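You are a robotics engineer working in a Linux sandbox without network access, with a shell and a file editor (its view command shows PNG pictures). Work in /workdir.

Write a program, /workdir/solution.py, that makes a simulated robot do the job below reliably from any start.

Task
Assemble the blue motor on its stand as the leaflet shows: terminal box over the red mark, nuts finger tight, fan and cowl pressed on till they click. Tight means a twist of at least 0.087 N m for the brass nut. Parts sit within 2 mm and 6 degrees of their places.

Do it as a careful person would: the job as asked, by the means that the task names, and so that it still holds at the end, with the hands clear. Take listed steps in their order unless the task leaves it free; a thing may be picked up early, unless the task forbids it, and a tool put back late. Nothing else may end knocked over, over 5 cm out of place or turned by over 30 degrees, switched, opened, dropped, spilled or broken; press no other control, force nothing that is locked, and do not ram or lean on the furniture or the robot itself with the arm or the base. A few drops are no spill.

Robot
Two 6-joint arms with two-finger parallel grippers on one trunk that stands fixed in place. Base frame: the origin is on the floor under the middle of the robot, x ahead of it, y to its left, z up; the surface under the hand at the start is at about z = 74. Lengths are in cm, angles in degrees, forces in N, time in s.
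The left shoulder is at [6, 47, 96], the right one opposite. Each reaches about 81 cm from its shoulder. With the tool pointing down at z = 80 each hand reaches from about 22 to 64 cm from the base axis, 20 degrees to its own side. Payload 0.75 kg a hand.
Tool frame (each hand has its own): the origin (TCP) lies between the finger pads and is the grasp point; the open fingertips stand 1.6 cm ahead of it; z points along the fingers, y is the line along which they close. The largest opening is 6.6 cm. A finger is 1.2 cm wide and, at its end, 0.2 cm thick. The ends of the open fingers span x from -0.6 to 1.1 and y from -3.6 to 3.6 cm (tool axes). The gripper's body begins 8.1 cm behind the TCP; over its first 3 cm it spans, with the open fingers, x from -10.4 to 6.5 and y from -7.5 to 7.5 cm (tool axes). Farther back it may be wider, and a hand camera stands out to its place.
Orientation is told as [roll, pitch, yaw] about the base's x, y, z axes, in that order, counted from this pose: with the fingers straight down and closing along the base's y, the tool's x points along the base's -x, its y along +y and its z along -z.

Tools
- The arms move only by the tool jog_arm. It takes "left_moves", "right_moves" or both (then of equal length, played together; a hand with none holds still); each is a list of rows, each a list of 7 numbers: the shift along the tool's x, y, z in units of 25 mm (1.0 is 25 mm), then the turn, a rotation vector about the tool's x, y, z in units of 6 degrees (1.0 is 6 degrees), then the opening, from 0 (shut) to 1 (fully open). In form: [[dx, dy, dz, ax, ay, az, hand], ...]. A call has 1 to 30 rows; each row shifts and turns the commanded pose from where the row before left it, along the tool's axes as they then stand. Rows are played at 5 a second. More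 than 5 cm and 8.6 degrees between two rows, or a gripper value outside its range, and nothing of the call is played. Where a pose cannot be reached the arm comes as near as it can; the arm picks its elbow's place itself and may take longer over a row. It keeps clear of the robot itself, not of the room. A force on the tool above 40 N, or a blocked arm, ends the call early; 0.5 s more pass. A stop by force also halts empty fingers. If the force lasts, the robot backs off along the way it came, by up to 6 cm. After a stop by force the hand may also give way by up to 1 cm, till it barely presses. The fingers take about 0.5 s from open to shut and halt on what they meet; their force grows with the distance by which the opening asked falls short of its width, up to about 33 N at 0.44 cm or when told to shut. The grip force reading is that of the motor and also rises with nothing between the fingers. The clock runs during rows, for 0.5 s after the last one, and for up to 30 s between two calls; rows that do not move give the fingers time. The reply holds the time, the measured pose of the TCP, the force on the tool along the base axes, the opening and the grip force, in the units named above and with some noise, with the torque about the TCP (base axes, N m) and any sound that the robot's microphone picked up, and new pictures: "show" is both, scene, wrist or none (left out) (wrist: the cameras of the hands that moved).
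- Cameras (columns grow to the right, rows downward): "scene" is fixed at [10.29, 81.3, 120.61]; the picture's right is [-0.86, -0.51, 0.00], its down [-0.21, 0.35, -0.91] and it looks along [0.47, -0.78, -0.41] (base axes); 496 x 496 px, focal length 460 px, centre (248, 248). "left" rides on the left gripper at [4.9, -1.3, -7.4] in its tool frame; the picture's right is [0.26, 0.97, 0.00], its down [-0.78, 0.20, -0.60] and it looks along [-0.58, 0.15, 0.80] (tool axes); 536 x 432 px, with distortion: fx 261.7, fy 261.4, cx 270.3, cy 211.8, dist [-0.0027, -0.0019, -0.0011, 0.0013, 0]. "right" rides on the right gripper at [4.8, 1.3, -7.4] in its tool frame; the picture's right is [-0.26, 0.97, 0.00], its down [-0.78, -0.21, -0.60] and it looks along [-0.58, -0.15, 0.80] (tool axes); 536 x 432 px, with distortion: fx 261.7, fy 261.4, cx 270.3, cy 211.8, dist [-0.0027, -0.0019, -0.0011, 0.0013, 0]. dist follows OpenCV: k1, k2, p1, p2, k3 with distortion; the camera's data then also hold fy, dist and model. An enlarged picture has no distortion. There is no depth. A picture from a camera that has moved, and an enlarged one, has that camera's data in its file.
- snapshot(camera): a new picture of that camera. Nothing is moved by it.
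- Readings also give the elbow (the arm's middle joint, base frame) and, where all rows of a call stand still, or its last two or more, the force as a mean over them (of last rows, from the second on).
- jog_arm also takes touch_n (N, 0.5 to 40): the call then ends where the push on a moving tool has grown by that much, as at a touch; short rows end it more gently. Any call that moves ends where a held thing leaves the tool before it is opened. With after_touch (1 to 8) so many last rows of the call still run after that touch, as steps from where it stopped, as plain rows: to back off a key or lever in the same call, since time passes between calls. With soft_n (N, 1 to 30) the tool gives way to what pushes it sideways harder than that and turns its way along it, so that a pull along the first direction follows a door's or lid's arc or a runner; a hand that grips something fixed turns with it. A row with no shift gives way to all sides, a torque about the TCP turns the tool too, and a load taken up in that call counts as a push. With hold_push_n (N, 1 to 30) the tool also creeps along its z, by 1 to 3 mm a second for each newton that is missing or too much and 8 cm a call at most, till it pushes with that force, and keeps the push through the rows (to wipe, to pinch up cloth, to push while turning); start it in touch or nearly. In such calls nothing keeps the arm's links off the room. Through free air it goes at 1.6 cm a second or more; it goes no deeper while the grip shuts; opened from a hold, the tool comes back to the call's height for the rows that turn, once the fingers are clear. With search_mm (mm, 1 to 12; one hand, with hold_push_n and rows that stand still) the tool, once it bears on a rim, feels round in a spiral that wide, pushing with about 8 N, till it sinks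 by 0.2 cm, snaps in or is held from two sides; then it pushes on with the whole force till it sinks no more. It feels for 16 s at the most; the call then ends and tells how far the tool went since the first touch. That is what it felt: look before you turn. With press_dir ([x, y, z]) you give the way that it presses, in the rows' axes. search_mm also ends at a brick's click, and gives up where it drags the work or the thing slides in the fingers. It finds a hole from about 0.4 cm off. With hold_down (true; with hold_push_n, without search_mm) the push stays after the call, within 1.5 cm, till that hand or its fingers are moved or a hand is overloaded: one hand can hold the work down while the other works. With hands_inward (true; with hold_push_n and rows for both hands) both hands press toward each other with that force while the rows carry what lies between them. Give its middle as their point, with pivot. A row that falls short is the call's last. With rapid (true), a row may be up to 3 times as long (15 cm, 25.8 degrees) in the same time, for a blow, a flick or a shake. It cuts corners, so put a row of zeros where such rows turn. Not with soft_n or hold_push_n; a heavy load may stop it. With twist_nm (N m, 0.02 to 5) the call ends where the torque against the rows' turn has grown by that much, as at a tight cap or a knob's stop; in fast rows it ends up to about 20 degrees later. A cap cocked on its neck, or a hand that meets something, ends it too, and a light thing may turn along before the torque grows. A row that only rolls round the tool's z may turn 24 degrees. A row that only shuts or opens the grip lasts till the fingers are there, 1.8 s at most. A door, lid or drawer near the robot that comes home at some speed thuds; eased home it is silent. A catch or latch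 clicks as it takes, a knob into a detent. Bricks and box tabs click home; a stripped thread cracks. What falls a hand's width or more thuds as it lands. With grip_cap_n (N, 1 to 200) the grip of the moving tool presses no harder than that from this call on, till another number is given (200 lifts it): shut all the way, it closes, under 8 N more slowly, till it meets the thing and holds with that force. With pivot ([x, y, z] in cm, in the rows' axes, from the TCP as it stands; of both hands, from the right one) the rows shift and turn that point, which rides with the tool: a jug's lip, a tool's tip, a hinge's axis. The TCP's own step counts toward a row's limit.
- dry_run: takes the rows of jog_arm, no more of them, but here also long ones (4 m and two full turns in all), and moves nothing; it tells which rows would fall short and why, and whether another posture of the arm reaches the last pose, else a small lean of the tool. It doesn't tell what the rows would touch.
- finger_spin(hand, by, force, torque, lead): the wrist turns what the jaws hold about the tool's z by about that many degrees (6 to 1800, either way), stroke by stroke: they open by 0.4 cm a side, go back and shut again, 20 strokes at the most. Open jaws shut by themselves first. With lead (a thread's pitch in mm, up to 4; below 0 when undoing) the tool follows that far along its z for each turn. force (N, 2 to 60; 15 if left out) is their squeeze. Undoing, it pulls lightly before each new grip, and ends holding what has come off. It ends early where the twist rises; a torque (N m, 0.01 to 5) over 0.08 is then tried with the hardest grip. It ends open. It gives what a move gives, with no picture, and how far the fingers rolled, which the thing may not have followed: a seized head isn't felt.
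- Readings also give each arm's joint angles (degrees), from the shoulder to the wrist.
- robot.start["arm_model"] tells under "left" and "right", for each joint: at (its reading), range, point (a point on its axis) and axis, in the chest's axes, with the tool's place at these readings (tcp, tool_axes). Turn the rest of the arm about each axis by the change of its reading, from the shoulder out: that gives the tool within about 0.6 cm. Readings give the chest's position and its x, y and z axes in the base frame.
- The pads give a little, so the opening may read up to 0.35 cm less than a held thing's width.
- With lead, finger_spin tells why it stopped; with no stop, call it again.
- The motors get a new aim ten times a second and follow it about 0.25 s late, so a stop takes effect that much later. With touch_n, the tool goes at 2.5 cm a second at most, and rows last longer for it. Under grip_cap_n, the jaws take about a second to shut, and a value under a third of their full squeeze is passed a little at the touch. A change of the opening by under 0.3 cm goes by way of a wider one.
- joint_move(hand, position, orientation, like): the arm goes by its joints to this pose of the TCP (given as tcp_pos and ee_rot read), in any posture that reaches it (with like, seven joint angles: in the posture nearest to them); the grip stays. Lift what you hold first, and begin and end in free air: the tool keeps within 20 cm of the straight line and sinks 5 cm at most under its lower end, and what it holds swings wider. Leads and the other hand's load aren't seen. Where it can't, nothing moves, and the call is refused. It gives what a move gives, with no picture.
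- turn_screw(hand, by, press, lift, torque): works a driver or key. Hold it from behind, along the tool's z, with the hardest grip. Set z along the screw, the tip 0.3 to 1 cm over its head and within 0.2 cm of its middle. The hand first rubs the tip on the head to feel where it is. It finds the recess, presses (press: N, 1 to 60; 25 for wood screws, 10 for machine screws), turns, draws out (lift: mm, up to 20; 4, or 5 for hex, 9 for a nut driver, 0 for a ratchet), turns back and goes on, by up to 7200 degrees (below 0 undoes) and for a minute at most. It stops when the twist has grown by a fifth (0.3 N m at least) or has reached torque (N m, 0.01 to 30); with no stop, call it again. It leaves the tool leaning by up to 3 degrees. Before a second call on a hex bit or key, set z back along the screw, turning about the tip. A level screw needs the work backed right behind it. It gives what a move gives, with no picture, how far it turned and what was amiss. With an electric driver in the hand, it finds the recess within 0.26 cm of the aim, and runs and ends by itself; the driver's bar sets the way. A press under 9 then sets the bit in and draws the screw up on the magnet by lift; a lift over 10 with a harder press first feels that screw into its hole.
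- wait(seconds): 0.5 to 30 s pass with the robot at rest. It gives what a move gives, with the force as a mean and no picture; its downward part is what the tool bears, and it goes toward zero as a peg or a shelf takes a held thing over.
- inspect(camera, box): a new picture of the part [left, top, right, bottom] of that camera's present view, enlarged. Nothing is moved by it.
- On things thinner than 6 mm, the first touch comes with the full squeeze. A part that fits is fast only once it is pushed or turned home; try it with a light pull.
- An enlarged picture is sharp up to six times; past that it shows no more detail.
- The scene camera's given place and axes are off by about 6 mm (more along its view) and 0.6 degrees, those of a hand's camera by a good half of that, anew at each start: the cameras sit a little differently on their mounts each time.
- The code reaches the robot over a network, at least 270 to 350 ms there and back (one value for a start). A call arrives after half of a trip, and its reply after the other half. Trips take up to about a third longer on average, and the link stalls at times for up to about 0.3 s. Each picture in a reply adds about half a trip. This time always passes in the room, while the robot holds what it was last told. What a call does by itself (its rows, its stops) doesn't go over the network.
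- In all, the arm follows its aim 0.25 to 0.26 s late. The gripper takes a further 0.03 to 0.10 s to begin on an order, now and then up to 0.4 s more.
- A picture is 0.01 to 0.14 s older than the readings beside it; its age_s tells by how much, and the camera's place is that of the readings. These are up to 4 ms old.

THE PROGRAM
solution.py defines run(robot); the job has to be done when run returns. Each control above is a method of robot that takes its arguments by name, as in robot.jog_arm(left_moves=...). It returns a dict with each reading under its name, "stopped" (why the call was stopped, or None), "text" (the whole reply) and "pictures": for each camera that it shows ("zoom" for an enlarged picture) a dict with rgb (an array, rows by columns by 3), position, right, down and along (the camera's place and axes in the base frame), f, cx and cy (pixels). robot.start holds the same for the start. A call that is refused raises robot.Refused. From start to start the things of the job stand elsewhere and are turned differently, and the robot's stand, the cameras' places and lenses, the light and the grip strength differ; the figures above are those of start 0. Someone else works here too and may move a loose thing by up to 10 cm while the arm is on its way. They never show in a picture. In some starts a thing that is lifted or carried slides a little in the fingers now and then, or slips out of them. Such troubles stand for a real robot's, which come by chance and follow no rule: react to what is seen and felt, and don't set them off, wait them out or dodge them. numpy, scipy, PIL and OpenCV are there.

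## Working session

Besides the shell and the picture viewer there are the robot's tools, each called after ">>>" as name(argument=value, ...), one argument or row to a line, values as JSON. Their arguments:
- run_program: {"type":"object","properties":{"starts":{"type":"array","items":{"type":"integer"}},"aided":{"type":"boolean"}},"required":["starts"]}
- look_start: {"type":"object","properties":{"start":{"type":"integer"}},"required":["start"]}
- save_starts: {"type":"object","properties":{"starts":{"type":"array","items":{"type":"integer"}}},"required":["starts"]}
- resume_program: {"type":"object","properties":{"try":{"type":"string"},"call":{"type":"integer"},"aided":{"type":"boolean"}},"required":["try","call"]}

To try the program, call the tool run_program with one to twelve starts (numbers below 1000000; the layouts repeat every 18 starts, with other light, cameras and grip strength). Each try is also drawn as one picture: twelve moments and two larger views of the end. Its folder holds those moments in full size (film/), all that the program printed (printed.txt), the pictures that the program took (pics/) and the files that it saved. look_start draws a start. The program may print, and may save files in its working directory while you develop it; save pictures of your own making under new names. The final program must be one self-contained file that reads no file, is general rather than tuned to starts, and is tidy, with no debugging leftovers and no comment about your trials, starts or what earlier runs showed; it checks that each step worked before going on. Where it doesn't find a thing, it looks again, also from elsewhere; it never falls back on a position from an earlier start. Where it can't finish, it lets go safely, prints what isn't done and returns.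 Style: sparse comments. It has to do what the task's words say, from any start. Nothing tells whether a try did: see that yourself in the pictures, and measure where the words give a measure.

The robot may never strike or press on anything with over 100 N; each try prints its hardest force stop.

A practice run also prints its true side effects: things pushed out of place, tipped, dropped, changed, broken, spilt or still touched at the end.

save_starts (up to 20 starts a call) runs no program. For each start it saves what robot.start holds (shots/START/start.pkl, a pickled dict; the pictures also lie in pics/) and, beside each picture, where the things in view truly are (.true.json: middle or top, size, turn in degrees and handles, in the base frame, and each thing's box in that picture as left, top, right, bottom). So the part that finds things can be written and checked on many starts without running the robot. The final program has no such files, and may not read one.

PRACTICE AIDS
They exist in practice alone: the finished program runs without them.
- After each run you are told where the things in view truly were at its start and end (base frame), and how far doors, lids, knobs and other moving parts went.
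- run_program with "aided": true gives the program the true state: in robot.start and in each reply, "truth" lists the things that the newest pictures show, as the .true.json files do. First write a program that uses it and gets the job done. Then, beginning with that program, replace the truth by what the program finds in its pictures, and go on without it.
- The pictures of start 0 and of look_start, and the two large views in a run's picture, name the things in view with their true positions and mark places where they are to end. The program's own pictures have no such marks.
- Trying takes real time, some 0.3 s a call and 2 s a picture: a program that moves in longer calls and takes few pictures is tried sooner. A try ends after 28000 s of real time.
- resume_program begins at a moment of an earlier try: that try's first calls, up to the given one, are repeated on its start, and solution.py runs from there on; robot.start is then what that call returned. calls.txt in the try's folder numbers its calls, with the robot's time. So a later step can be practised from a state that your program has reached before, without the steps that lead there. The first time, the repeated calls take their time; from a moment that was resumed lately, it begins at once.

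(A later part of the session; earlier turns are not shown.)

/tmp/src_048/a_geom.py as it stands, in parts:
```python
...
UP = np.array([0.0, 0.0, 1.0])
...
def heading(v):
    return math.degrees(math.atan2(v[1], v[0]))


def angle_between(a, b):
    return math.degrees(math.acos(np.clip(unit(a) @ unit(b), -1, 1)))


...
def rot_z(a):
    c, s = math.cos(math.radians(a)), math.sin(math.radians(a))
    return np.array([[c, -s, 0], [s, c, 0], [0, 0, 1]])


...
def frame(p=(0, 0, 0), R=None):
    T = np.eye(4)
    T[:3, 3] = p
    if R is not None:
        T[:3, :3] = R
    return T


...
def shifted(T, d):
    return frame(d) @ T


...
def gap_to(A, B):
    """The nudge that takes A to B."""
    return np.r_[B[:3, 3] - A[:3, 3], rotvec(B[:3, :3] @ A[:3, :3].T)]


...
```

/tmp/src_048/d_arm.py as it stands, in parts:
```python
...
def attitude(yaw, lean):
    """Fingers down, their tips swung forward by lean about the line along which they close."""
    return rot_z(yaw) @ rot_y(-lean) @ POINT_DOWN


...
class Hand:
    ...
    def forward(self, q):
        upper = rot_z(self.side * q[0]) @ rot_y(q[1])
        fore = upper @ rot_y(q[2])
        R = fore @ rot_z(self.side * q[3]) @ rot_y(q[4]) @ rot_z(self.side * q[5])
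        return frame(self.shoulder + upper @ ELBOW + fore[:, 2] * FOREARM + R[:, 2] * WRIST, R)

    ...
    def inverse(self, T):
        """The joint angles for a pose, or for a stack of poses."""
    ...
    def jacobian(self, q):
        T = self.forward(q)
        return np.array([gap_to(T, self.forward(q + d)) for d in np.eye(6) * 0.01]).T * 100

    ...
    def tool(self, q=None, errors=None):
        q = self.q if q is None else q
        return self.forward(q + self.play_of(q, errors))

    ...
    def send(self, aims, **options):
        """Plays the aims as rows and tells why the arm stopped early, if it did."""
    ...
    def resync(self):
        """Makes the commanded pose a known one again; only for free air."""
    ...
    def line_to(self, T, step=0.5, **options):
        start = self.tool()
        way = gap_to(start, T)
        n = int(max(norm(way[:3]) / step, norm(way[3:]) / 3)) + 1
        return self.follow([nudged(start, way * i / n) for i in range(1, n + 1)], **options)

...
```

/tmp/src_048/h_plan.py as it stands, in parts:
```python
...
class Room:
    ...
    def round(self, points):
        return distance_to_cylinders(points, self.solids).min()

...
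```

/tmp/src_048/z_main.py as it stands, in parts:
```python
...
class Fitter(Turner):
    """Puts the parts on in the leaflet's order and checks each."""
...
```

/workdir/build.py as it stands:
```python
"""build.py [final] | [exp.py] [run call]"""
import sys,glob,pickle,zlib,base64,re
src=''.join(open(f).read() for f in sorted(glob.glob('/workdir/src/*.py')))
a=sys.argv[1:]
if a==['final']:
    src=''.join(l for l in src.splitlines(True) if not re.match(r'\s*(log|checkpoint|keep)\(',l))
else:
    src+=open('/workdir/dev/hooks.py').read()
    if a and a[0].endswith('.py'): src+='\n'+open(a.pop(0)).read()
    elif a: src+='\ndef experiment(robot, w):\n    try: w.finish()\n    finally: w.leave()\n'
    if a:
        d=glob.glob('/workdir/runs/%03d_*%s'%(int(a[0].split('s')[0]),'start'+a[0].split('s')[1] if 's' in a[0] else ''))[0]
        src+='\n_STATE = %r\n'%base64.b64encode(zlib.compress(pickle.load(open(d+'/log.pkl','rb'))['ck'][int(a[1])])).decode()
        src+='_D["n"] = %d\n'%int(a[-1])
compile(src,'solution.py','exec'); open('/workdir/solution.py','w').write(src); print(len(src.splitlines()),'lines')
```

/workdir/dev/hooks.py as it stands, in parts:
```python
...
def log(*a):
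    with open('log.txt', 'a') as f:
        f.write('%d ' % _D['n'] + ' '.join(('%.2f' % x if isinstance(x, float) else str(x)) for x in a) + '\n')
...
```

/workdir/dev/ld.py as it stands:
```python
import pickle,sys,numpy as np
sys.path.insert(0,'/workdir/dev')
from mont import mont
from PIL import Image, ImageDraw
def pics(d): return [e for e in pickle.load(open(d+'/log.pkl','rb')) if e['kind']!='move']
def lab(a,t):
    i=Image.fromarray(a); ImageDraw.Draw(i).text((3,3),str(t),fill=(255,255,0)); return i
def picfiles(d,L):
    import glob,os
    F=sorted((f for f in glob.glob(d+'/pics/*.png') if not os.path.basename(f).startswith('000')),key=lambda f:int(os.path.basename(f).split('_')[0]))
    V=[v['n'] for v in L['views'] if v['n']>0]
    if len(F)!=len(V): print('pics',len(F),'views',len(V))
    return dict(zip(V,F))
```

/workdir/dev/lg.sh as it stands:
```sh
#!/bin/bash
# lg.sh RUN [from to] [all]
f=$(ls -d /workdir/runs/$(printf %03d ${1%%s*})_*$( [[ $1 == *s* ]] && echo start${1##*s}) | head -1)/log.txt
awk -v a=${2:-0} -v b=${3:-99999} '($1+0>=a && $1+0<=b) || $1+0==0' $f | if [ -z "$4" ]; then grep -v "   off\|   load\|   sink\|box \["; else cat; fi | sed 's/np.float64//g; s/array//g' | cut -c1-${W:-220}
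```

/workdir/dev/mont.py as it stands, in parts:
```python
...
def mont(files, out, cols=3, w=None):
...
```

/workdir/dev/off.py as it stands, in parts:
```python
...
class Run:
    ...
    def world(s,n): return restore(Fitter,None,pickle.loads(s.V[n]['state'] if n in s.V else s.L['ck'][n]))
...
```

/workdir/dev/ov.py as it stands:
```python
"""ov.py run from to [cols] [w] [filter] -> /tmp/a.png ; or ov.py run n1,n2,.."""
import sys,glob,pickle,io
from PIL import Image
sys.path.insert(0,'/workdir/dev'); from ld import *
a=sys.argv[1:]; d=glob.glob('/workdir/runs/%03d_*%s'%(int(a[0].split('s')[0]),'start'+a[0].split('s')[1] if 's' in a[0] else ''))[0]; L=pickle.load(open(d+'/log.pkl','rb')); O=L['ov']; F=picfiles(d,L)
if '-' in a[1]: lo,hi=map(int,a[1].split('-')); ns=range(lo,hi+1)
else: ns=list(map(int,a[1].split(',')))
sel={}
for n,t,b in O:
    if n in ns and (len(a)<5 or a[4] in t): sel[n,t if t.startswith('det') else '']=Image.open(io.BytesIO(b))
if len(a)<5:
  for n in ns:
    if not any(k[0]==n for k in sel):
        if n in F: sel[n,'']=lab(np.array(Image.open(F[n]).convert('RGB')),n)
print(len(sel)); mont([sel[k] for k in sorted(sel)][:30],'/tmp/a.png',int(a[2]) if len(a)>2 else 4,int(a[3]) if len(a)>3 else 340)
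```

```bash
cd /workdir && cat dev/hooks.py | head -120; ls runs | tr '\n' ' '
```

```text
# ================================================================ DEV HOOKS
import pickle as _pk, time as _time, traceback as _tb, base64 as _b64, zlib as _zl
np.set_printoptions(precision=2, suppress=True, linewidth=200)
_D = dict(n=0, views=[], ov=[], ck={}, t0=_time.time(), clock=0, truth=None, moves=[])
def log(*a):
    with open('log.txt', 'a') as f:
        f.write('%d ' % _D['n'] + ' '.join(('%.2f' % x if isinstance(x, float) else str(x)) for x in a) + '\n')
class _Robot:
    def __init__(s, r): s._r = r; s.start = r.start; s.Refused = r.Refused
    def __getattr__(s, name):
        def call(**k):
            _D['n'] += 1; _D['last'] = name
            try: rep = getattr(s._r, name)(**k)
            except s.Refused as e:
                log('REFUSED', name, e); raise
            _D['clock'] = rep.get('clock', _D['clock']); _D['truth'] = rep.get('truth') or _D['truth']
            if 'left_tcp_pos' in rep:
                extra = [l for l in rep['text'].split('\n') if not l.startswith(('clock', 'left_', 'right_', 'chest', 'left joints allow', 'right joints allow', 'truth'))]
                if extra: log('  !', name, ' / '.join(extra)[:400])
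            return rep
        return call
def overlay(w, view, things, scale=1):
    im = cv2.resize(view.rgb, None, fx=scale, fy=scale, interpolation=cv2.INTER_CUBIC)
    into = inv(w.camera(view)); placed = [(t, into @ w.anchor(t.anchor, None, view.joints) @ t.local) for t in things]
    for k, (t, M) in enumerate(placed):
        rows, _ = view.edges_of(t.shape, M, [(o.shape, N) for o, N in placed if o is not t and o.kind])
        for a, b in np.rint((view.pixels(carry(M, rows[:, :3])) + .5) * scale - .5).astype(int):
            im[b:b + 2, a:a + 2] = (0, 255, 0) if k == 0 else (255, 0, 255)
    return im
def _GRIPS(): return [g for gs in GRIPS.values() for g in gs] + SLIDING_GRIPS
def _thing(t): return dict(t.__dict__, kind=t.kind and t.kind.name, shape=None)
def _state(w):
    return dict(x=w.x.copy(), cov=w.cov.copy(), stand_guess=w.stand_guess, things=[_thing(t) for t in w.things],
                hands={n: {k: (w.things.index(v) if isinstance(v, Thing) else _GRIPS().index(v) if isinstance(v, Grip) else v) for k, v in h.__dict__.items() if k not in ('robot', 'errors', 'heard')} for n, h in w.hands.items()},
                rest={k: v for k, v in w.__dict__.items() if k not in ('robot', 'x', 'cov', 'hands', 'stand_guess', 'stand', 'things', 'lost_at')}, lost={k.name: v for k, v in w.lost_at.items()})
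def mkthing(d):
    K = {k.name: k for k in globals().values() if isinstance(k, Kind)}
    t = Thing(K[d['kind']], d['anchor'], d['local']); t.__dict__.update({k: v for k, v in d.items() if k not in ('kind', 'shape')}); return t
def restore(cls, robot, s):
    w = cls.__new__(cls); w.robot = robot; w.x = s['x'].copy(); w.cov = s['cov'].copy(); w.stand_guess = s['stand_guess']
    w.stand = Thing(STAND, 'stand', np.eye(4)); w.things = [mkthing(d) for d in s['things']]; w.__dict__.update(s['rest']); w.hands = {}
    for n, d in s['hands'].items():
        h = w.hands[n] = Hand.__new__(Hand); h.__dict__.update(d); h.robot = robot; h.errors = w.x[SLOT[n]]; h.heard = ''
        if h.load is not None: h.load = w.things[h.load]
        h.grip = _GRIPS()[d['grip']] if d.get('grip') is not None else None; h.clicks = d.get('clicks', 0)
    w.__dict__.setdefault('doubtful', [])
    w.lost_at = {k: s['lost'][k.name] for k in NEEDED if k.name in s.get('lost', {})}
    return w
def checkpoint(w, tag):
    if w.robot is None: return
    if _D.get('last') in ('inspect', 'snapshot'): w.robot.wait(seconds=0.5)
    _D['ck'][_D['n']] = _pk.dumps(_state(w)); log('=== CK', tag, 'real', round(_time.time() - _D['t0']), 'cpu', round(_time.process_time()), 'clock', _D['clock'])
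def _wrap(cls, name):
    def deco(f):
        old = getattr(cls, name); setattr(cls, name, lambda *a, **k: f(old, *a, **k))
    return deco
def install():
    @_wrap(World, 'view')
    def _(old, w, name, picture):
        v = old(w, name, picture); v.n = _D['n']
        _D['views'].append(dict(n=v.n, name=name, pic={k: x for k, x in picture.items() if k != 'rgb'}, state=_pk.dumps(_state(w)), truth=_D['truth']))
        return v
    @_wrap(World, 'fit')
    def _(old, w, view, things, *a, **k):
        acc = old(w, view, things, *a, **k)
        if _D.get('quiet'): return acc
        def accept():
            before = [w.pose(t) for t in things]; acc()
            txt = ' '.join('%s %.2f/%.2f' % (t.kind.name[:6] if t.kind else 'f', t.match, t.seen) for t in things if t.seen > 0.03 or t is things[0])
            log('  fit', view.name, txt, 'd', gap_to(before[0], w.pose(things[0])))
            keep(w, view, things, txt)
        return accept
    @_wrap(World, 'detect')
    def _(old, w, view, kind, *a, **k):
        _D['quiet'] = True; t0 = _time.time()
        try: found = old(w, view, kind, *a, **k)
        finally: _D['quiet'] = False
        if found:
            log('  detect', kind.name, [(t.local[:3, 3].round(1).tolist(), round(t.match, 2)) for t in found], '%.1fs' % (_time.time() - t0))
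            keep(w, view, found, 'det ' + kind.name)
        return found
    @_wrap(Hand, 'send')
    def _(old, h, aims, *a, **k):
        why = old(h, aims, *a, **k)
        with open('moves.txt', 'a') as f:
            f.write('%d %s rows %d tcp %s lag %s q %s gap %.2f F %s M %s %s\n' % (_D['n'], h.name[0], len(aims), h.tool()[:3, 3], h.inverse(h.aim) - h.q, h.q.round(0), h.gap, h.force.round(0), h.torque, why or ''))
        return why
def keep(w, view, things, txt=''):
    im = overlay(w, view, things); cv2.putText(im, '%d %s' % (view.n, txt), (3, 16), 0, 0.55, (255, 255, 0), 2)
    _D['ov'].append((view.n, txt, cv2.imencode('.jpg', im[..., ::-1], [1, 88])[1].tobytes()))
_run = globals().get('run')
def run(robot):
    install(); r = _Robot(robot)
    try:
        if 'experiment' in globals():
            w = None
            if _STATE:
                w = restore(Fitter, r, _pk.loads(_zl.decompress(_b64.b64decode(_STATE))))
                for h in w.hands.values(): h.take(robot.start)
            experiment(r, w)
        else: _run(r)
    except Exception:
        log(_tb.format_exc()); print(_tb.format_exc()[-900:])
    finally:
        log('END real', round(_time.time() - _D['t0']), 'cpu', round(_time.process_time()), 'clock', _D['clock'])
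        _pk.dump({k: _D[k] for k in ('views', 'ov', 'ck')}, open('log.pkl', 'wb'))
_STATE = None
002_start0 003_start2 004_start2 005_start2 006_start2 007_start0 007_start10 007_start4 008_start4 009_start4 010_start4 011_start4 012_start4 013_start4 014_start4 015_start4 016_start4 017_start4 018_start4 019_start4 020_start4 021_start4 022_start4 023_start4 024_start4 025_start4 026_start4 027_start4 028_start4 029_start4 030_start4 031_start4 032_start4 033_start4 034_start4 035_start4 036_start4 037_start4 038_start4 039_start4 040_start4 041_start4 042_start4 043_start4 044_start4 045_start4 046_start2 046_start5 046_start7 047_start18 047_start19 047_start20 047_start21 047_start24 047_start26 047_start27 047_start28 047_start31 047_start34 048_start36 048_start37 048_start38 048_start39 048_start40 048_start42 048_start43 048_start44 048_start45 048_start46 048_start49 048_start52 
```

```bash
cd /workdir && cat > dev/t41.py <<'E'
import glob,re,sys
kind=sys.argv[1]
for d in sorted(glob.glob('runs/04[678]_*')):
    L=open(d+'/log.txt').read().split('\n'); step=''; buf=[]
    for l in L:
        m=re.search(r'CK step \d+ (.*) real',l)
        if m: step=m.group(1)
        if step!=kind: continue
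        if 'CK hover' in l:
            if buf: print(' '.join(buf))
            buf=[d[5:8]+'s'+d.split('start')[1], l.split()[0]]
        elif buf and '  sink' in l and len(buf)<9:
            v=[float(x) for x in re.findall(r'-?\d+\.\d*',l)]
            buf.append('(%d,%d,%d)'%tuple(round(100*x) for x in v[:3]))
        elif buf and ('SITS' in l or 'TROUBLE' in l):
            buf.append(l.split(kind)[-1][:12]); print(' '.join(buf)); buf=[]
E
python dev/t41.py washer; python dev/t41.py "spacer ring" | tail -18
```

```text
046s5 443 (62,-190,190) (20,-230,250) (-1,-530,510) (26,-530,510) (23,-130,150) (2,-60,140)  0.89 0.97 0
046s5 475 (66,90,-50) (42,140,-120) (18,50,-20) (-12,110,-20) (15,110,-20) (-8,330,-220)  0.79 0.98 0
046s5 504 (36,180,-70) (24,-300,220) (11,-60,-110) (-11,-30,-70) (16,-30,-70) (-24,280,-230)  0.81 0.98 0
046s5 541 (38,-20,130) (13,120,-150) (11,340,-280) (10,110,-60) (-4,170,-180) (23,170,-180) (13,320,-200)  0.21 0.62 0
047s24 382 (-1,-1,-69) (-13,9,-51) (-12,9,-26) (-2,-3,28)  0.80 0.90 0
047s24 408 (-8,1,-77) (-2,-2,-29) (-7,-2,-12) (-8,1,14)  0.82 0.98 0
047s24 434 (-9,1,-70) (-3,-4,-44) (-4,-3,-6)  0.74 0.98 0
048s37 368 (-4,-2,-52) (-4,-4,-28) (4,-7,20)  0.85 0.98 0
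048s37 410 (5,-8,-67) (7,-2,-70) (-3,11,-75) (1,9,-31) (5,4,15)  0.77 0.98 0
048s37 445 (-4,0,-65) (-1,-2,-50) (-2,-1,-13) (-1,0,7)  0.74 0.98 0
048s37 489 (4,-6,-70) (-2,0,-70) (-7,7,-62) (1,0,-17) (6,-6,14)  0.82 0.98 0
048s38 423 (4,-4,-49) (4,-4,-24) (5,-5,-2)  0.67 0.97 0
048s38 448 (4,-3,-48) (-1,-6,-46) (-8,-5,-40) (-17,3,-25)  has slipped
048s38 514 (9,-9,-54) (4,-6,-53) (-12,2,-51)  has slipped
048s39 410 (8,-1,-59) (8,0,-38) (3,2,-16) (-1,2,8)  0.82 0.98 0
048s39 448 (-1,-3,-43) (-8,5,-29) (-5,1,4)  0.71 0.98 0
048s39 475 (-6,3,-72) (1,-4,-23) (1,-3,-9) (-5,3,-3)  0.90 0.98 0
048s39 513 (6,-2,-48) (7,-2,-30) (4,1,-34) (2,3,-22) (-2,7,-26) (-8,6,-2)  0.84 0.98 0
048s42 350 (4,2,-71) (-3,-5,-46) (-7,-1,-43) (-9,-2,-24)  has slipped
048s42 377 (-6,6,-69) (-6,8,-39)  0.23 0.86 0
048s42 458 (2,0,-53) (4,0,-22) (3,1,5)  0.59 0.98 0
048s42 514 (1,-3,-67) (-10,6,-48) (-14,9,-36) (-2,7,-2)  0.56 0.98 0
048s46 488 (1,5,-69) (-7,-6,-52) (-9,-12,-35) (-6,-11,-28)  0.54 0.97 0
048s46 548 (3,-9,-40) (3,1,-33) (1,11,-8)  0.80 0.98 0
048s46 588 (5,-2,-59) (1,7,-61) (9,-2,-8) (10,-2,18)  0.85 0.97 0
048s46 614 (8,-3,-75) (7,-1,-57) (2,2,-58) (2,4,-17) (4,2,8)  0.86 0.98 0
048s49 413 (3,-9,-57) (-8,-1,-56) (0,-5,-9) (-3,-2,-8)  0.56 0.95 0
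048s49 475 (5,4,-46) (0,7,-44) (-1,6,-17) (-3,1,6)  0.64 0.98 0
048s49 522 (-2,-4,-44) (-6,0,-25) (-8,1,-15) (-1,-6,19)  0.63 0.98 0
048s49 564 (3,-8,-70) (-2,-2,-75) (-1,-3,-39) (-2,-2,-17) (-3,-1,-18) (-5,-3,6)  0.79 0.98 0
048s37 98 (13,-6,-37) (7,0,-47) (-2,7,-49) (-6,8,-27) (-4,6,-9) (-5,6,-9) (-7,9,-10)  0.92 0.98 0
048s38 116 (-2,0,-39) (5,-4,-8) (1,-1,-7)  0.92 0.98 0
048s39 117 (4,1,-19) (2,5,-19) (2,8,-19) (-1,9,-10) (-7,16,-9)
048s39 136 (2,-4,-13) (0,-1,-14) (-3,3,-13) (-6,6,-14) (-9,12,-14) (-12,15,-13)
048s39 158 (5,0,-29) (2,-7,-1)  0.92 0.86 0
048s40 100 (-4,-2,-33) (-9,4,1)  0.83 0.98 0
048s42 92 (-5,-7,-24) (-10,-3,-19) (-5,-6,-5)  0.87 0.98 0
048s43 89 (5,6,-15) (0,5,-15) (-6,10,-14)  0.92 0.98 0
048s44 87 (-1,-6,-38) (-6,-1,-34) (-1,-4,-18) (-2,-1,-7)  0.89 0.98 0
048s45 93 (1,-8,-41) (-5,-2,-20) (-4,-2,-7)  0.90 0.98 0
048s46 106 (5,-4,-23) (1,-1,-15) (-11,14,-14) (-17,20,-14) (-25,29,-15)
048s46 121 (0,-8,-23) (-3,-5,-24) (-11,7,-18) (-18,13,-17) (-23,25,-16)
048s46 139 (2,0,-15) (-5,12,-15) (-11,20,-13)  does not go
048s46 162 (8,0,-16) (3,5,-14) (-5,18,-15) (-11,23,-16)
048s46 179 (0,2,-25) (0,1,-13) (2,2,-14) (-7,9,-11) (-10,13,-12) (-9,13,-12) (-10,13,-12)
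048s46 197 (9,1,-16) (9,2,-16) (5,6,-16)  0.82 0.61 0
048s49 90 (2,-2,-15) (0,-1,-14) (-2,0,-14)  0.82 0.98 0
048s52 89 (-3,1,-6)  0.93 0.98 0
```

```bash
cd /workdir && cat dev/bad.py; python dev/bad.py 48 "NOT SEATED" 4 5 300
```

```text
"""bad.py run filter [per start] [cols] [w] -> overlays whose text holds the filter"""
import sys,glob,pickle,io
sys.path.insert(0,'/workdir/dev'); from ld import *
a=sys.argv[1:]; ims=[]
for d in sorted(glob.glob('/workdir/runs/%03d_*'%int(a[0]))):
    O=[o for o in pickle.load(open(d+'/log.pkl','rb'))['ov'] if a[1] in o[1]][:int(a[2]) if len(a)>2 else 1]
    for n,t,b in O:
        i=Image.open(io.BytesIO(b)); ImageDraw.Draw(i).text((3,24),d.split('_')[-1],fill=(255,255,255),font_size=22); ims.append(i)
print(len(ims)); mont(ims[:24],'/tmp/a.png',int(a[3]) if len(a)>3 else 4,int(a[4]) if len(a)>4 else 360)
22
```

View /tmp/a.png

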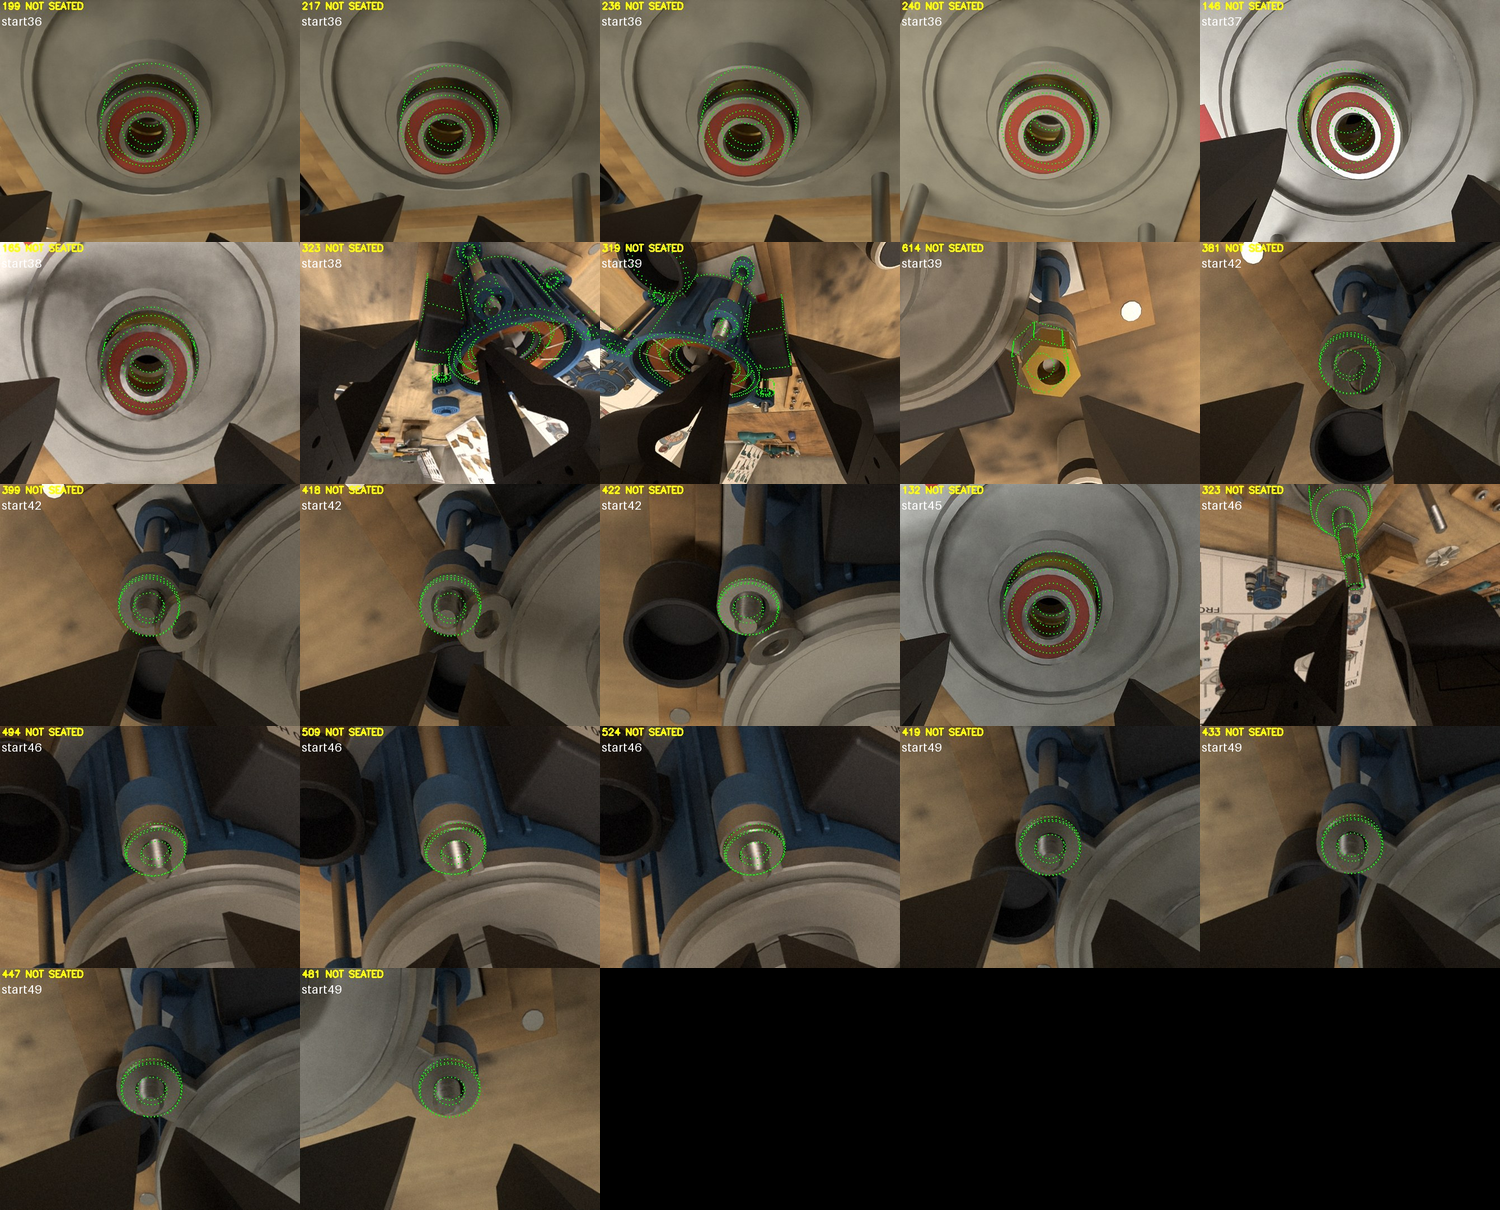

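```bash
cd /workdir && cat dev/off.py; cat > dev/t42.py <<'E'
exec(open('/workdir/dev/off.py').read())
import glob,re,collections
res=collections.defaultdict(list)
for d in sorted(glob.glob('/workdir/runs/04[78]_*')):
    R=Run(d.split('/')[-1]); step=''
    for l in open(d+'/log.txt'):
        m=re.search(r'CK step (\d+) (.*) real',l)
        if m: step=m.group(2)+(m.group(1) if m.group(2)=='bearing' else '')
        p=l.split()
        if len(p)>1 and p[1]=='down' and step not in('washer','spacer ring'):
            v=np.array([float(x) for x in re.findall(r'-?\d+\.\d*',l)][:3]); n=int(p[0])
            w=R.world(n); h=[h for h in w.hands.values() if h.load][0]
            Rz=rot_z(heading(h.tool()[:,1])+90)
            res[step].append('%s:(%d,%d,%d)'%(d.split('start')[1],*np.round(100*(Rz.T@v))))
for k,v in res.items(): print(k,' '.join(v))
E
python dev/t42.py
```

```text
"""offline replay helpers"""
import glob,pickle,time,os,sys
for _f in sorted(glob.glob('/workdir/src/*.py'))+['/workdir/dev/hooks.py']: exec(compile(open(_f).read(),_f,'exec'))
sys.path.insert(0,'/workdir/dev')
from ld import lab,mont,Image,picfiles
def log(*a): pass
class Run:
    def __init__(s,name):
        s.d=glob.glob('/workdir/runs/'+name)[0]; s.L=pickle.load(open(s.d+'/log.pkl','rb')); s.V={v['n']:v for v in s.L['views']}; s.F=picfiles(s.d,s.L)
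    def world(s,n): return restore(Fitter,None,pickle.loads(s.V[n]['state'] if n in s.V else s.L['ck'][n]))
    def view(s,w,n):
        e=s.V[n]; st=pickle.loads(e['state'])
        for k,h in w.hands.items(): h.q,h.gap=st['hands'][k]['q'],st['hands'][k]['gap']
        f=s.F[n]; v=w.view(e['name'],dict(e['pic'],rgb=np.array(Image.open(f).convert('RGB')))); v.n=n; return v
def truth_of(s):
    import re
    blk=open('/workdir/truth_all.txt').read().split('--- ')[1:][s%18]; out=[]
    for l in blk.strip().split('\n')[1:]:
        a=[eval(t) for t in re.findall(r'\[[^\]]*\]',l)]; out.append((l.split('[')[0].strip(),np.array(a[0]),float(l.split(']')[2].split()[0])))
    return out
class Fake: pass
def fresh(s):
    r=Fake(); r.start=pickle.load(open(f'/workdir/shots/{s}/start.pkl','rb')); return Fitter(r)
bearing1 19:(-3,8,24) 20:(-24,16,64) 20:(-30,-15,80) 20:(-10,-4,67) 20:(-28,-1,58) 20:(-45,-3,50) 21:(-13,0,33) 24:(1,3,11) 26:(-2,-6,24) 27:(2,0,37) 27:(5,0,36) 27:(0,-3,36) 27:(5,-2,38) 27:(-1,-3,36) 28:(-18,-4,31) 31:(-7,2,33) 34:(-3,5,38) 36:(-16,-1,22) 37:(2,-22,38) 38:(-26,-1,34) 39:(6,2,23) 40:(-4,3,12) 42:(3,2,21) 43:(-6,-6,28) 44:(1,-3,22) 45:(-1,2,31) 46:(6,6,18) 49:(-14,6,32) 52:(-6,-4,26)
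rotor 20:(-25,-1,5) 21:(-9,5,1) 24:(-16,4,-2) 26:(-3,4,1) 27:(1,1,5) 31:(-10,8,2) 37:(-26,3,5) 38:(-8,-3,0) 39:(-19,9,-1) 40:(-1,0,3) 42:(-19,11,5) 43:(-6,-1,-2) 44:(-9,5,3) 45:(4,2,3) 46:(-19,8,2) 49:(-11,-1,6) 52:(-15,0,1)
stator 24:(2,14,85) 37:(10,-10,68) 38:(5,0,79) 39:(-6,-9,72) 42:(-8,5,88) 46:(-13,3,25) 49:(9,7,77)
bearing4 24:(-4,7,17) 37:(-7,-3,6) 38:(-14,-1,14) 39:(-14,0,-3) 42:(-5,1,0) 46:(-10,5,1) 49:(-14,-7,2)
end shield 24:(5,-3,8) 37:(-5,-3,3) 38:(-3,-1,2) 39:(0,-3,7) 42:(2,-3,-1) 46:(5,5,6) 49:(-4,3,7)
capacitor 39:(-8,5,1) 46:(-2,13,0)
```

```bash
cd /workdir && cat > dev/t41.py <<'E'
exec(open('/workdir/dev/off.py').read())
import glob,re,sys
kind=sys.argv[2]
for d in sorted(glob.glob('runs/0%s_*'%sys.argv[1])):
    L=open(d+'/log.txt').read().split('\n'); step=''; buf=[]; R=Run(d[5:])
    for l in L:
        m=re.search(r'CK step (\d+ .*) real',l)
        if m: step=m.group(1)
        if kind not in step: continue
        if 'CK hover' in l:
            if buf: print(' '.join(buf))
            w=R.world(int(l.split()[0])); h=[h for h in w.hands.values() if h.load][0]; Rz=rot_z(heading(h.tool()[:,1])+90)
            buf=[d[6:8]+'s'+d.split('start')[1], l.split()[0], 'L%d'%angle_between(h.tool()[:3,2],-UP)]
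        elif buf and '  sink' in l and len(buf)<12:
            v=np.array([float(x) for x in re.findall(r'-?\d+\.\d*(?:e[-+]\d+)?',l)])
            buf.append('(%d,%d,%d|%d)'%(*np.round(-100*Rz.T@v[:3]),v[5]))
        elif buf and ('SITS' in l or 'TROUBLE' in l):
            buf.append(' '.join(l.split()[-3:-1])); print(' '.join(buf)); buf=[]
E
python dev/t41.py 48 "1 bearing"; python dev/t41.py 48 "4 bearing"
```

```text
48s36 188 L25 (8,-6,33|0) (6,-6,29|1) (-4,3,17|3) (-7,1,8|5) (-9,1,7|6) (-9,1,9|6) (-14,4,11|8) (-15,3,10|9) 0.46 0.75
48s37 133 L1 (3,2,44|0) (1,-4,40|0) (2,1,10|2) (2,1,11|0) (-1,-11,13|1) (-1,-12,10|5) (-1,-12,10|7) (-1,-12,10|7) (-2,-13,10|7) 0.42 0.49
48s38 153 L0 (15,-5,27|1) (8,-4,28|0) (1,-7,31|0) (-8,-7,27|1) (-19,-1,22|6) (-23,2,17|7) (-23,2,19|7) (-23,4,10|8) (-23,4,9|10) 0.50 0.52
48s39 181 L15 (0,-3,61|3) (7,-5,14|1) (10,-5,2|3) (10,-5,4|3) 0.94 0.98
48s40 134 L0 (-1,2,51|1) (-6,0,31|2) (-13,3,16|4) (-11,1,12|6) (-4,-1,-12|4) (-4,-1,-10|4) 0.93 0.98
48s42 117 L0 (-3,-3,62|1) (-1,-3,31|2) (-1,5,3|3) (-1,5,5|3) 0.89 0.98
48s43 111 L0 (0,-4,10|1) (0,-4,8|3) (-1,-5,8|4) (-3,-6,8|4) (-11,-4,7|6) (-11,-4,9|6) (-13,-6,8|8) 0.96 0.98
48s44 126 L0 (-3,-1,55|1) (0,-7,32|2) (-2,-6,1|1) (-2,-6,3|1) 0.94 0.98
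48s45 125 L1 (6,3,14|-1) (2,1,9|-2) (-1,0,7|0) (-1,0,7|0) 0.47 0.62
48s46 239 L22 (-8,2,50|1) (-6,1,28|2) (-14,0,19|4) (-20,-3,12|4) (-18,-4,3|4) (-18,-4,5|4) 0.89 0.98
48s49 118 L2 (5,3,55|1) (3,3,31|1) (-7,1,13|3) (-16,9,13|5) (-18,9,11|10) (-18,9,11|10) 0.93 0.98
48s52 129 L1 (-5,5,57|-1) (1,6,32|-1) (-7,6,33|0) (-2,-1,9|2) (0,0,1|2) (0,0,3|2) 0.95 0.98
48s37 278 L7 (-4,6,50|2) (5,5,9|2) (8,4,-24|1) (8,4,309|1) (1,5,254|2) (1,4,198|2) (-6,-1,128|3) (-5,-1,59|2) (-1,0,0|2) 0.93 0.78
48s38 349 L0 (1,0,56|0) (6,2,24|0) (7,4,10|0) (3,4,13|0) (1,2,19|-1) (-9,2,2|0) (-9,2,335|0) (-1,4,233|1) (-6,4,182|0) 0.92 0.75
48s39 342 L14 (8,1,65|0) (-1,1,65|1) (-3,-4,22|1) (-1,-8,-1|2) (-1,-8,332|2) (5,-8,243|1) (-1,-5,190|1) (2,-5,111|3) (-3,-4,66|1) 0.92 0.74
48s42 285 L0 (5,-4,43|2) (5,-6,18|1) (-1,-5,13|2) (-9,-4,-3|1) (-9,-4,330|1) (-7,-3,244|2) (-8,-4,183|3) (-4,-1,119|2) (1,-2,47|2) 0.87 0.77
48s46 415 L18 (-1,-1,58|2) (-3,-3,33|1) (-1,-4,9|3) (0,-4,-16|2) (0,-4,317|2) (-1,-2,242|2) (-2,-6,183|3) (-5,-5,116|2) (-5,-4,42|2) 0.88 0.74
48s49 319 L8 (2,7,51|1) (5,-5,17|0) (-2,-5,5|1) (-2,-5,338|1) (-1,-5,280|0) (2,-5,190|0) (3,-7,109|1) (-11,-5,75|2) (-9,-6,14|2) 0.92 0.74
```

```bash
cd /workdir && cat > /tmp/m.py <<'E'
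exec(open('/workdir/dev/off.py').read())
ims=[]
for r,ns in (('36',[199,240]),('37',[146]),('38',[165]),('45',[132,130]),('44',[133]),('52',[138])):
    R=Run('048_start'+r)
    for n in ns:
        n=min(R.F,key=lambda k:abs(k-n)); im=Image.open(R.F[n]).convert('RGB'); W,H=im.size
        ims.append(lab(im.crop((W*.2,H*.2,W*.8,H*.85)),'%s %d'%(r,n)))
mont(ims,'/tmp/a.png',4,380)
E
python /tmp/m.py
```

```text
Traceback (most recent call last):
  File "/tmp/m.py", line 7, in <module>
    ims.append(lab(im.crop((W*.2,H*.2,W*.8,H*.85)),'%s %d'%(r,n)))
               ~~~^^^^^^^^^^^^^^^^^^^^^^^^^^^^^^^^^^^^^^^^^^^^^^^
  File "/workdir/dev/ld.py", line 7, in lab
    i=Image.fromarray(a); ImageDraw.Draw(i).text((3,3),str(t),fill=(255,255,0)); return i
TypeError: a bytes-like object is required, not 'Image'
```

View /tmp/a.png

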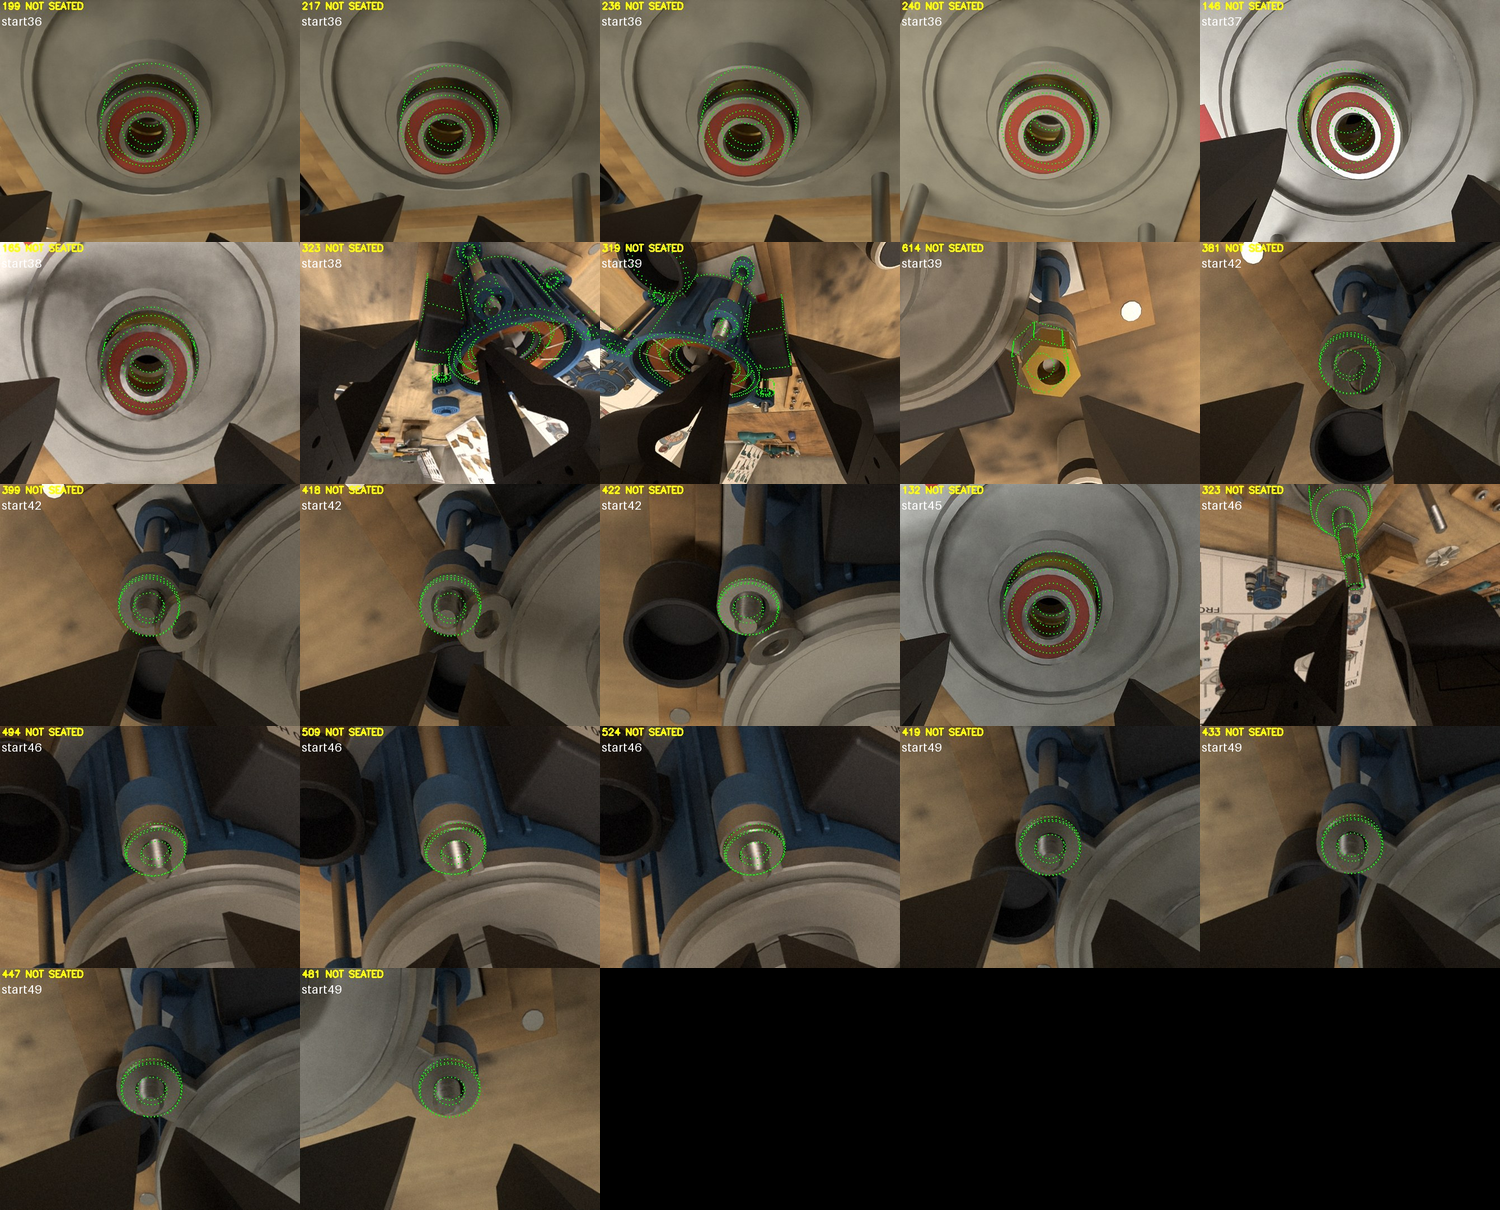

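```bash
cd /workdir && sed -i 's/lab(im.crop((W\*.2,H\*.2,W\*.8,H\*.85)),/lab(np.array(im.crop((W*.2,H*.2,W*.8,H*.85))),/' /tmp/m.py && python /tmp/m.py && echo ok
```

```text
ok
```

View /tmp/a.png

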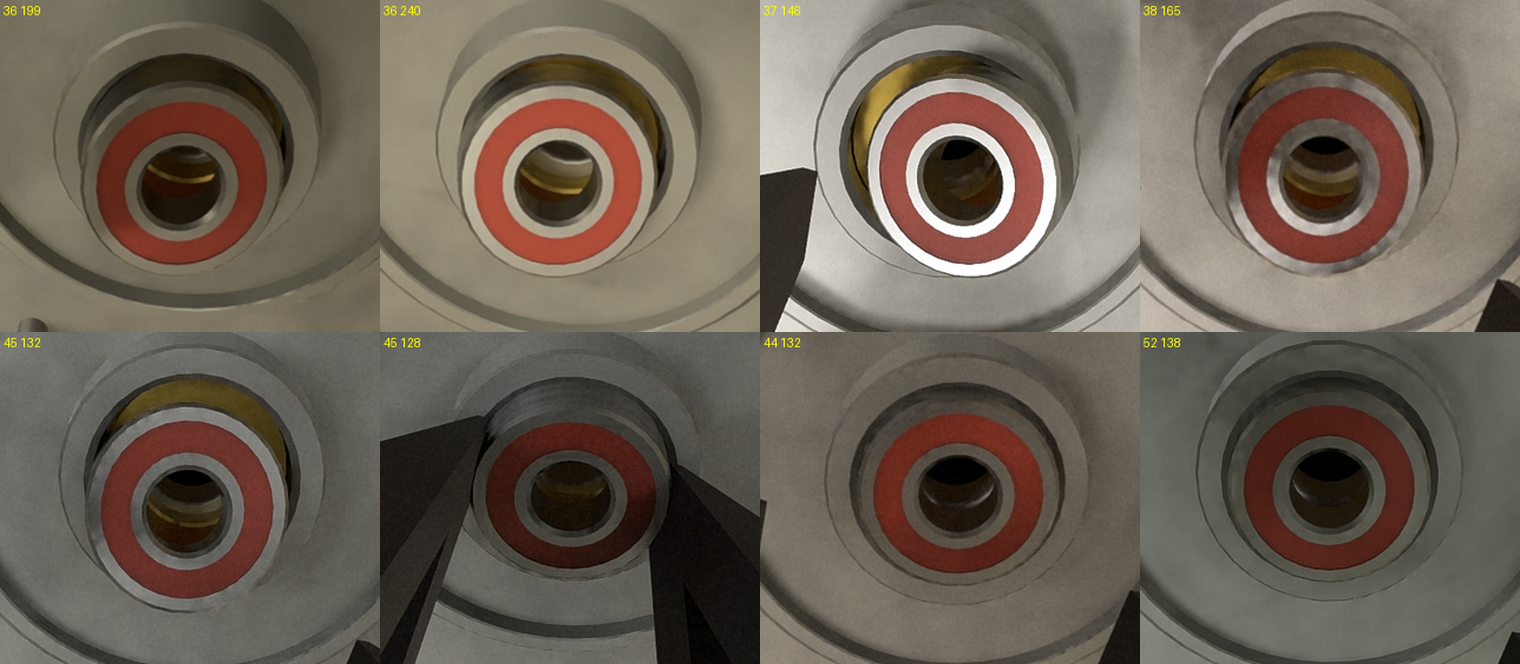

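```bash
cd /workdir && W=170 dev/lg.sh 48s45 112 132 all | grep -v "load" | head -30; python dev/ov.py 48s45 120,121,122,123,128 3 500 | tail -1
```

```text
112   fit left bearin 0.86/0.82 stand 0.68/0.35 spacer 0.82/0.42 d [-0.04 -0.02 -0.01  0.04  0.12  0.01]
112    off [-0.1   0.16 -0.89] [ 0.03 -0.4  -0.13] 2.10
113    off [0.24 0.16 0.25] [-0.5  -0.71 -0.19] 1.70
114   fit left bearin 0.90/0.81 stand 0.64/0.34 spacer 0.73/0.16 d [ 0.    0.   -0.01 -0.03  0.02  0.01]
114    off [ 0.2   0.15 -0.61] [-0.32 -0.76 -0.2 ] 1.70
115    off [ 0.12  0.05 -0.5 ] [-0.45 -0.72 -0.19] 1.00
116    off [ 0.02  0.01 -0.27] [-0.42 -0.69 -0.19] 0.70
117    off [-0.06 -0.03 -0.14] [-0.31 -0.58 -0.2 ] 1.30
118    off [-0.1  -0.03 -0.11] [-0.23 -0.51 -0.21] 1.40
119    off [-0.35  0.01 -1.47] [ 0.1  -0.36 -0.2 ] -3.60
120    off [-0.27 -0.01 -1.07] [ 0.4  -0.06 -0.21] -1.30
121    off [ 0.11  0.01 -0.34] [ 0.23 -0.21 -0.29] -2.00
122    off [ 0.09  0.01 -0.38] [ 0.29 -0.16 -0.3 ] -1.80
123    off [-0.23  0.01 -0.64] [ 0.92  0.3  -0.31] -0.80
124    off [-0.18  0.01 -0.14] [ 0.96  0.35 -0.36] -0.10
125    off [0.06 0.03 0.4 ] [ 0.79  0.2  -0.31] -1.40
125 === CK hover real 224 cpu 27 clock 213.40
125    sink [ 0.06 -0.02 -0.14] [ 11.9 -14.8  -1.4]
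126    sink [ 0.02 -0.01 -0.09] [ 6.8 -8.8 -2.1]
127    sink [-0.01  0.01 -0.07] [ 8.7 -9.5  0.9]
127    sink [-0.01  0.01 -0.07] [ 8.7 -9.5  0.9]
128   fit left bearin 0.87/0.78 stand 0.52/0.19 spacer 0.77/0.07 d [-0.02  0.02  0.03  0.52  0.49 -0.  ]
128 down [-0.01 -0.02  0.31] 0.18
131 === CK leg real 234 cpu 28 clock 221.70
132 SITS bearing 0.47 0.62 0.94
1
```

```bash
cd /workdir && cat > dev/x15.py <<'E'
def experiment(robot, w):
    w = Fitter(robot); h = w.hands['left']; out = []
    d = rot_z(-25)[:, 0]
    def step(shift, wig):
        start = h.aim
        spin = {0: (0, 0, 0), 1: (1.5, 0, 0), 2: (3, 0, 0)}[wig]
        h.send([shifted(start, shift * u) @ frame(R=rot_z(a)) for u, a in zip((0.5, 1, 1), spin)])
    for r in (46, 56):
        top = frame(np.r_[(h.shoulder + d * r)[:2], 95], attitude(-25, 0))
        for wig in (0, 1, 2):
            h.line_to(shifted(top, UP * 1), 2); h.resync(); h.line_to(top)
            for shift in [-UP * 0.25] * 12 + [-d * 0.12] * 5:
                step(shift, wig)
                J = h.jacobian(h.q)
                tau = J[:3].T @ h.force / 100 * 57.3 + J[3:].T @ h.torque
                out.append((r, wig, h.q.copy(), h.inverse(h.aim), tau, gap_to(h.aim, h.forward(h.q))))
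    _pk.dump(out, open('out.pkl', 'wb'))
E
python build.py dev/x15.py && echo built
```

```text
2127 lines
built
```

>>> run_program(
  starts=[4],
)

```text
start 4: the program ran to its end; ended at 183 s after 120 calls; force stops 0; side effects: none; picture: runs/049_start4/film.png
truly, at the start (base frame, cm): rotor middle [45.7, 30.3, 80.7], turned -137.0 degrees; spacer ring middle [32.2, 43.7, 75.9], turned -78.0 degrees; ball bearing middle [33.0, 37.7, 75.4], turned -78.0 degrees; ball bearing middle [34.2, 31.8, 75.4], turned -78.0 degrees; stator middle [45.7, -6.6, 77.3], turned 56.0 degrees; end shield middle [28.5, 10.2, 75.1], turned -34.0 degrees; run capacitor middle [28.4, -4.9, 76.6], turned 180.0 degrees; tie rod washer middle [35.7, 45.6, 76.0], turned -78.0 degrees; tie rod washer middle [36.7, 40.9, 76.0], turned -78.0 degrees; tie rod washer middle [37.6, 36.2, 76.0], turned -78.0 degrees; tie rod washer middle [38.6, 31.5, 76.0], turned -78.0 degrees; cooling fan middle [51.1, 41.8, 75.0], turned -102.0 degrees; fan cowl middle [54.4, -25.3, 76.1], turned -66.0 degrees; brass nut middle [27.9, 44.0, 75.5], turned -78.0 degrees; brass nut middle [28.8, 39.3, 75.5], turned -61.0 degrees; brass nut middle [29.8, 34.6, 75.5], turned -44.0 degrees
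truly, at the end (base frame, cm): rotor middle [45.7, 30.3, 80.7], turned -137.0 degrees; spacer ring middle [32.2, 43.7, 75.9], turned -78.0 degrees; ball bearing middle [33.0, 37.7, 75.4], turned -78.0 degrees; ball bearing middle [34.2, 31.8, 75.4], turned -78.0 degrees; stator middle [45.7, -6.6, 77.3], turned 56.0 degrees; end shield middle [28.5, 10.2, 75.1], turned -34.0 degrees; run capacitor middle [28.4, -4.9, 76.6], turned 180.0 degrees; tie rod washer middle [35.7, 45.6, 76.0], turned -78.0 degrees; tie rod washer middle [36.7, 40.9, 76.0], turned -78.0 degrees; tie rod washer middle [37.6, 36.2, 76.0], turned -78.0 degrees; tie rod washer middle [38.6, 31.5, 76.0], turned -78.0 degrees; cooling fan middle [51.1, 41.8, 75.0], turned -102.0 degrees; fan cowl middle [54.4, -25.3, 76.1], turned -66.0 degrees; brass nut middle [27.9, 44.0, 75.5], turned -78.0 degrees; brass nut middle [28.8, 39.3, 75.5], turned -61.0 degrees; brass nut middle [29.8, 34.6, 75.5], turned -44.0 degrees
```

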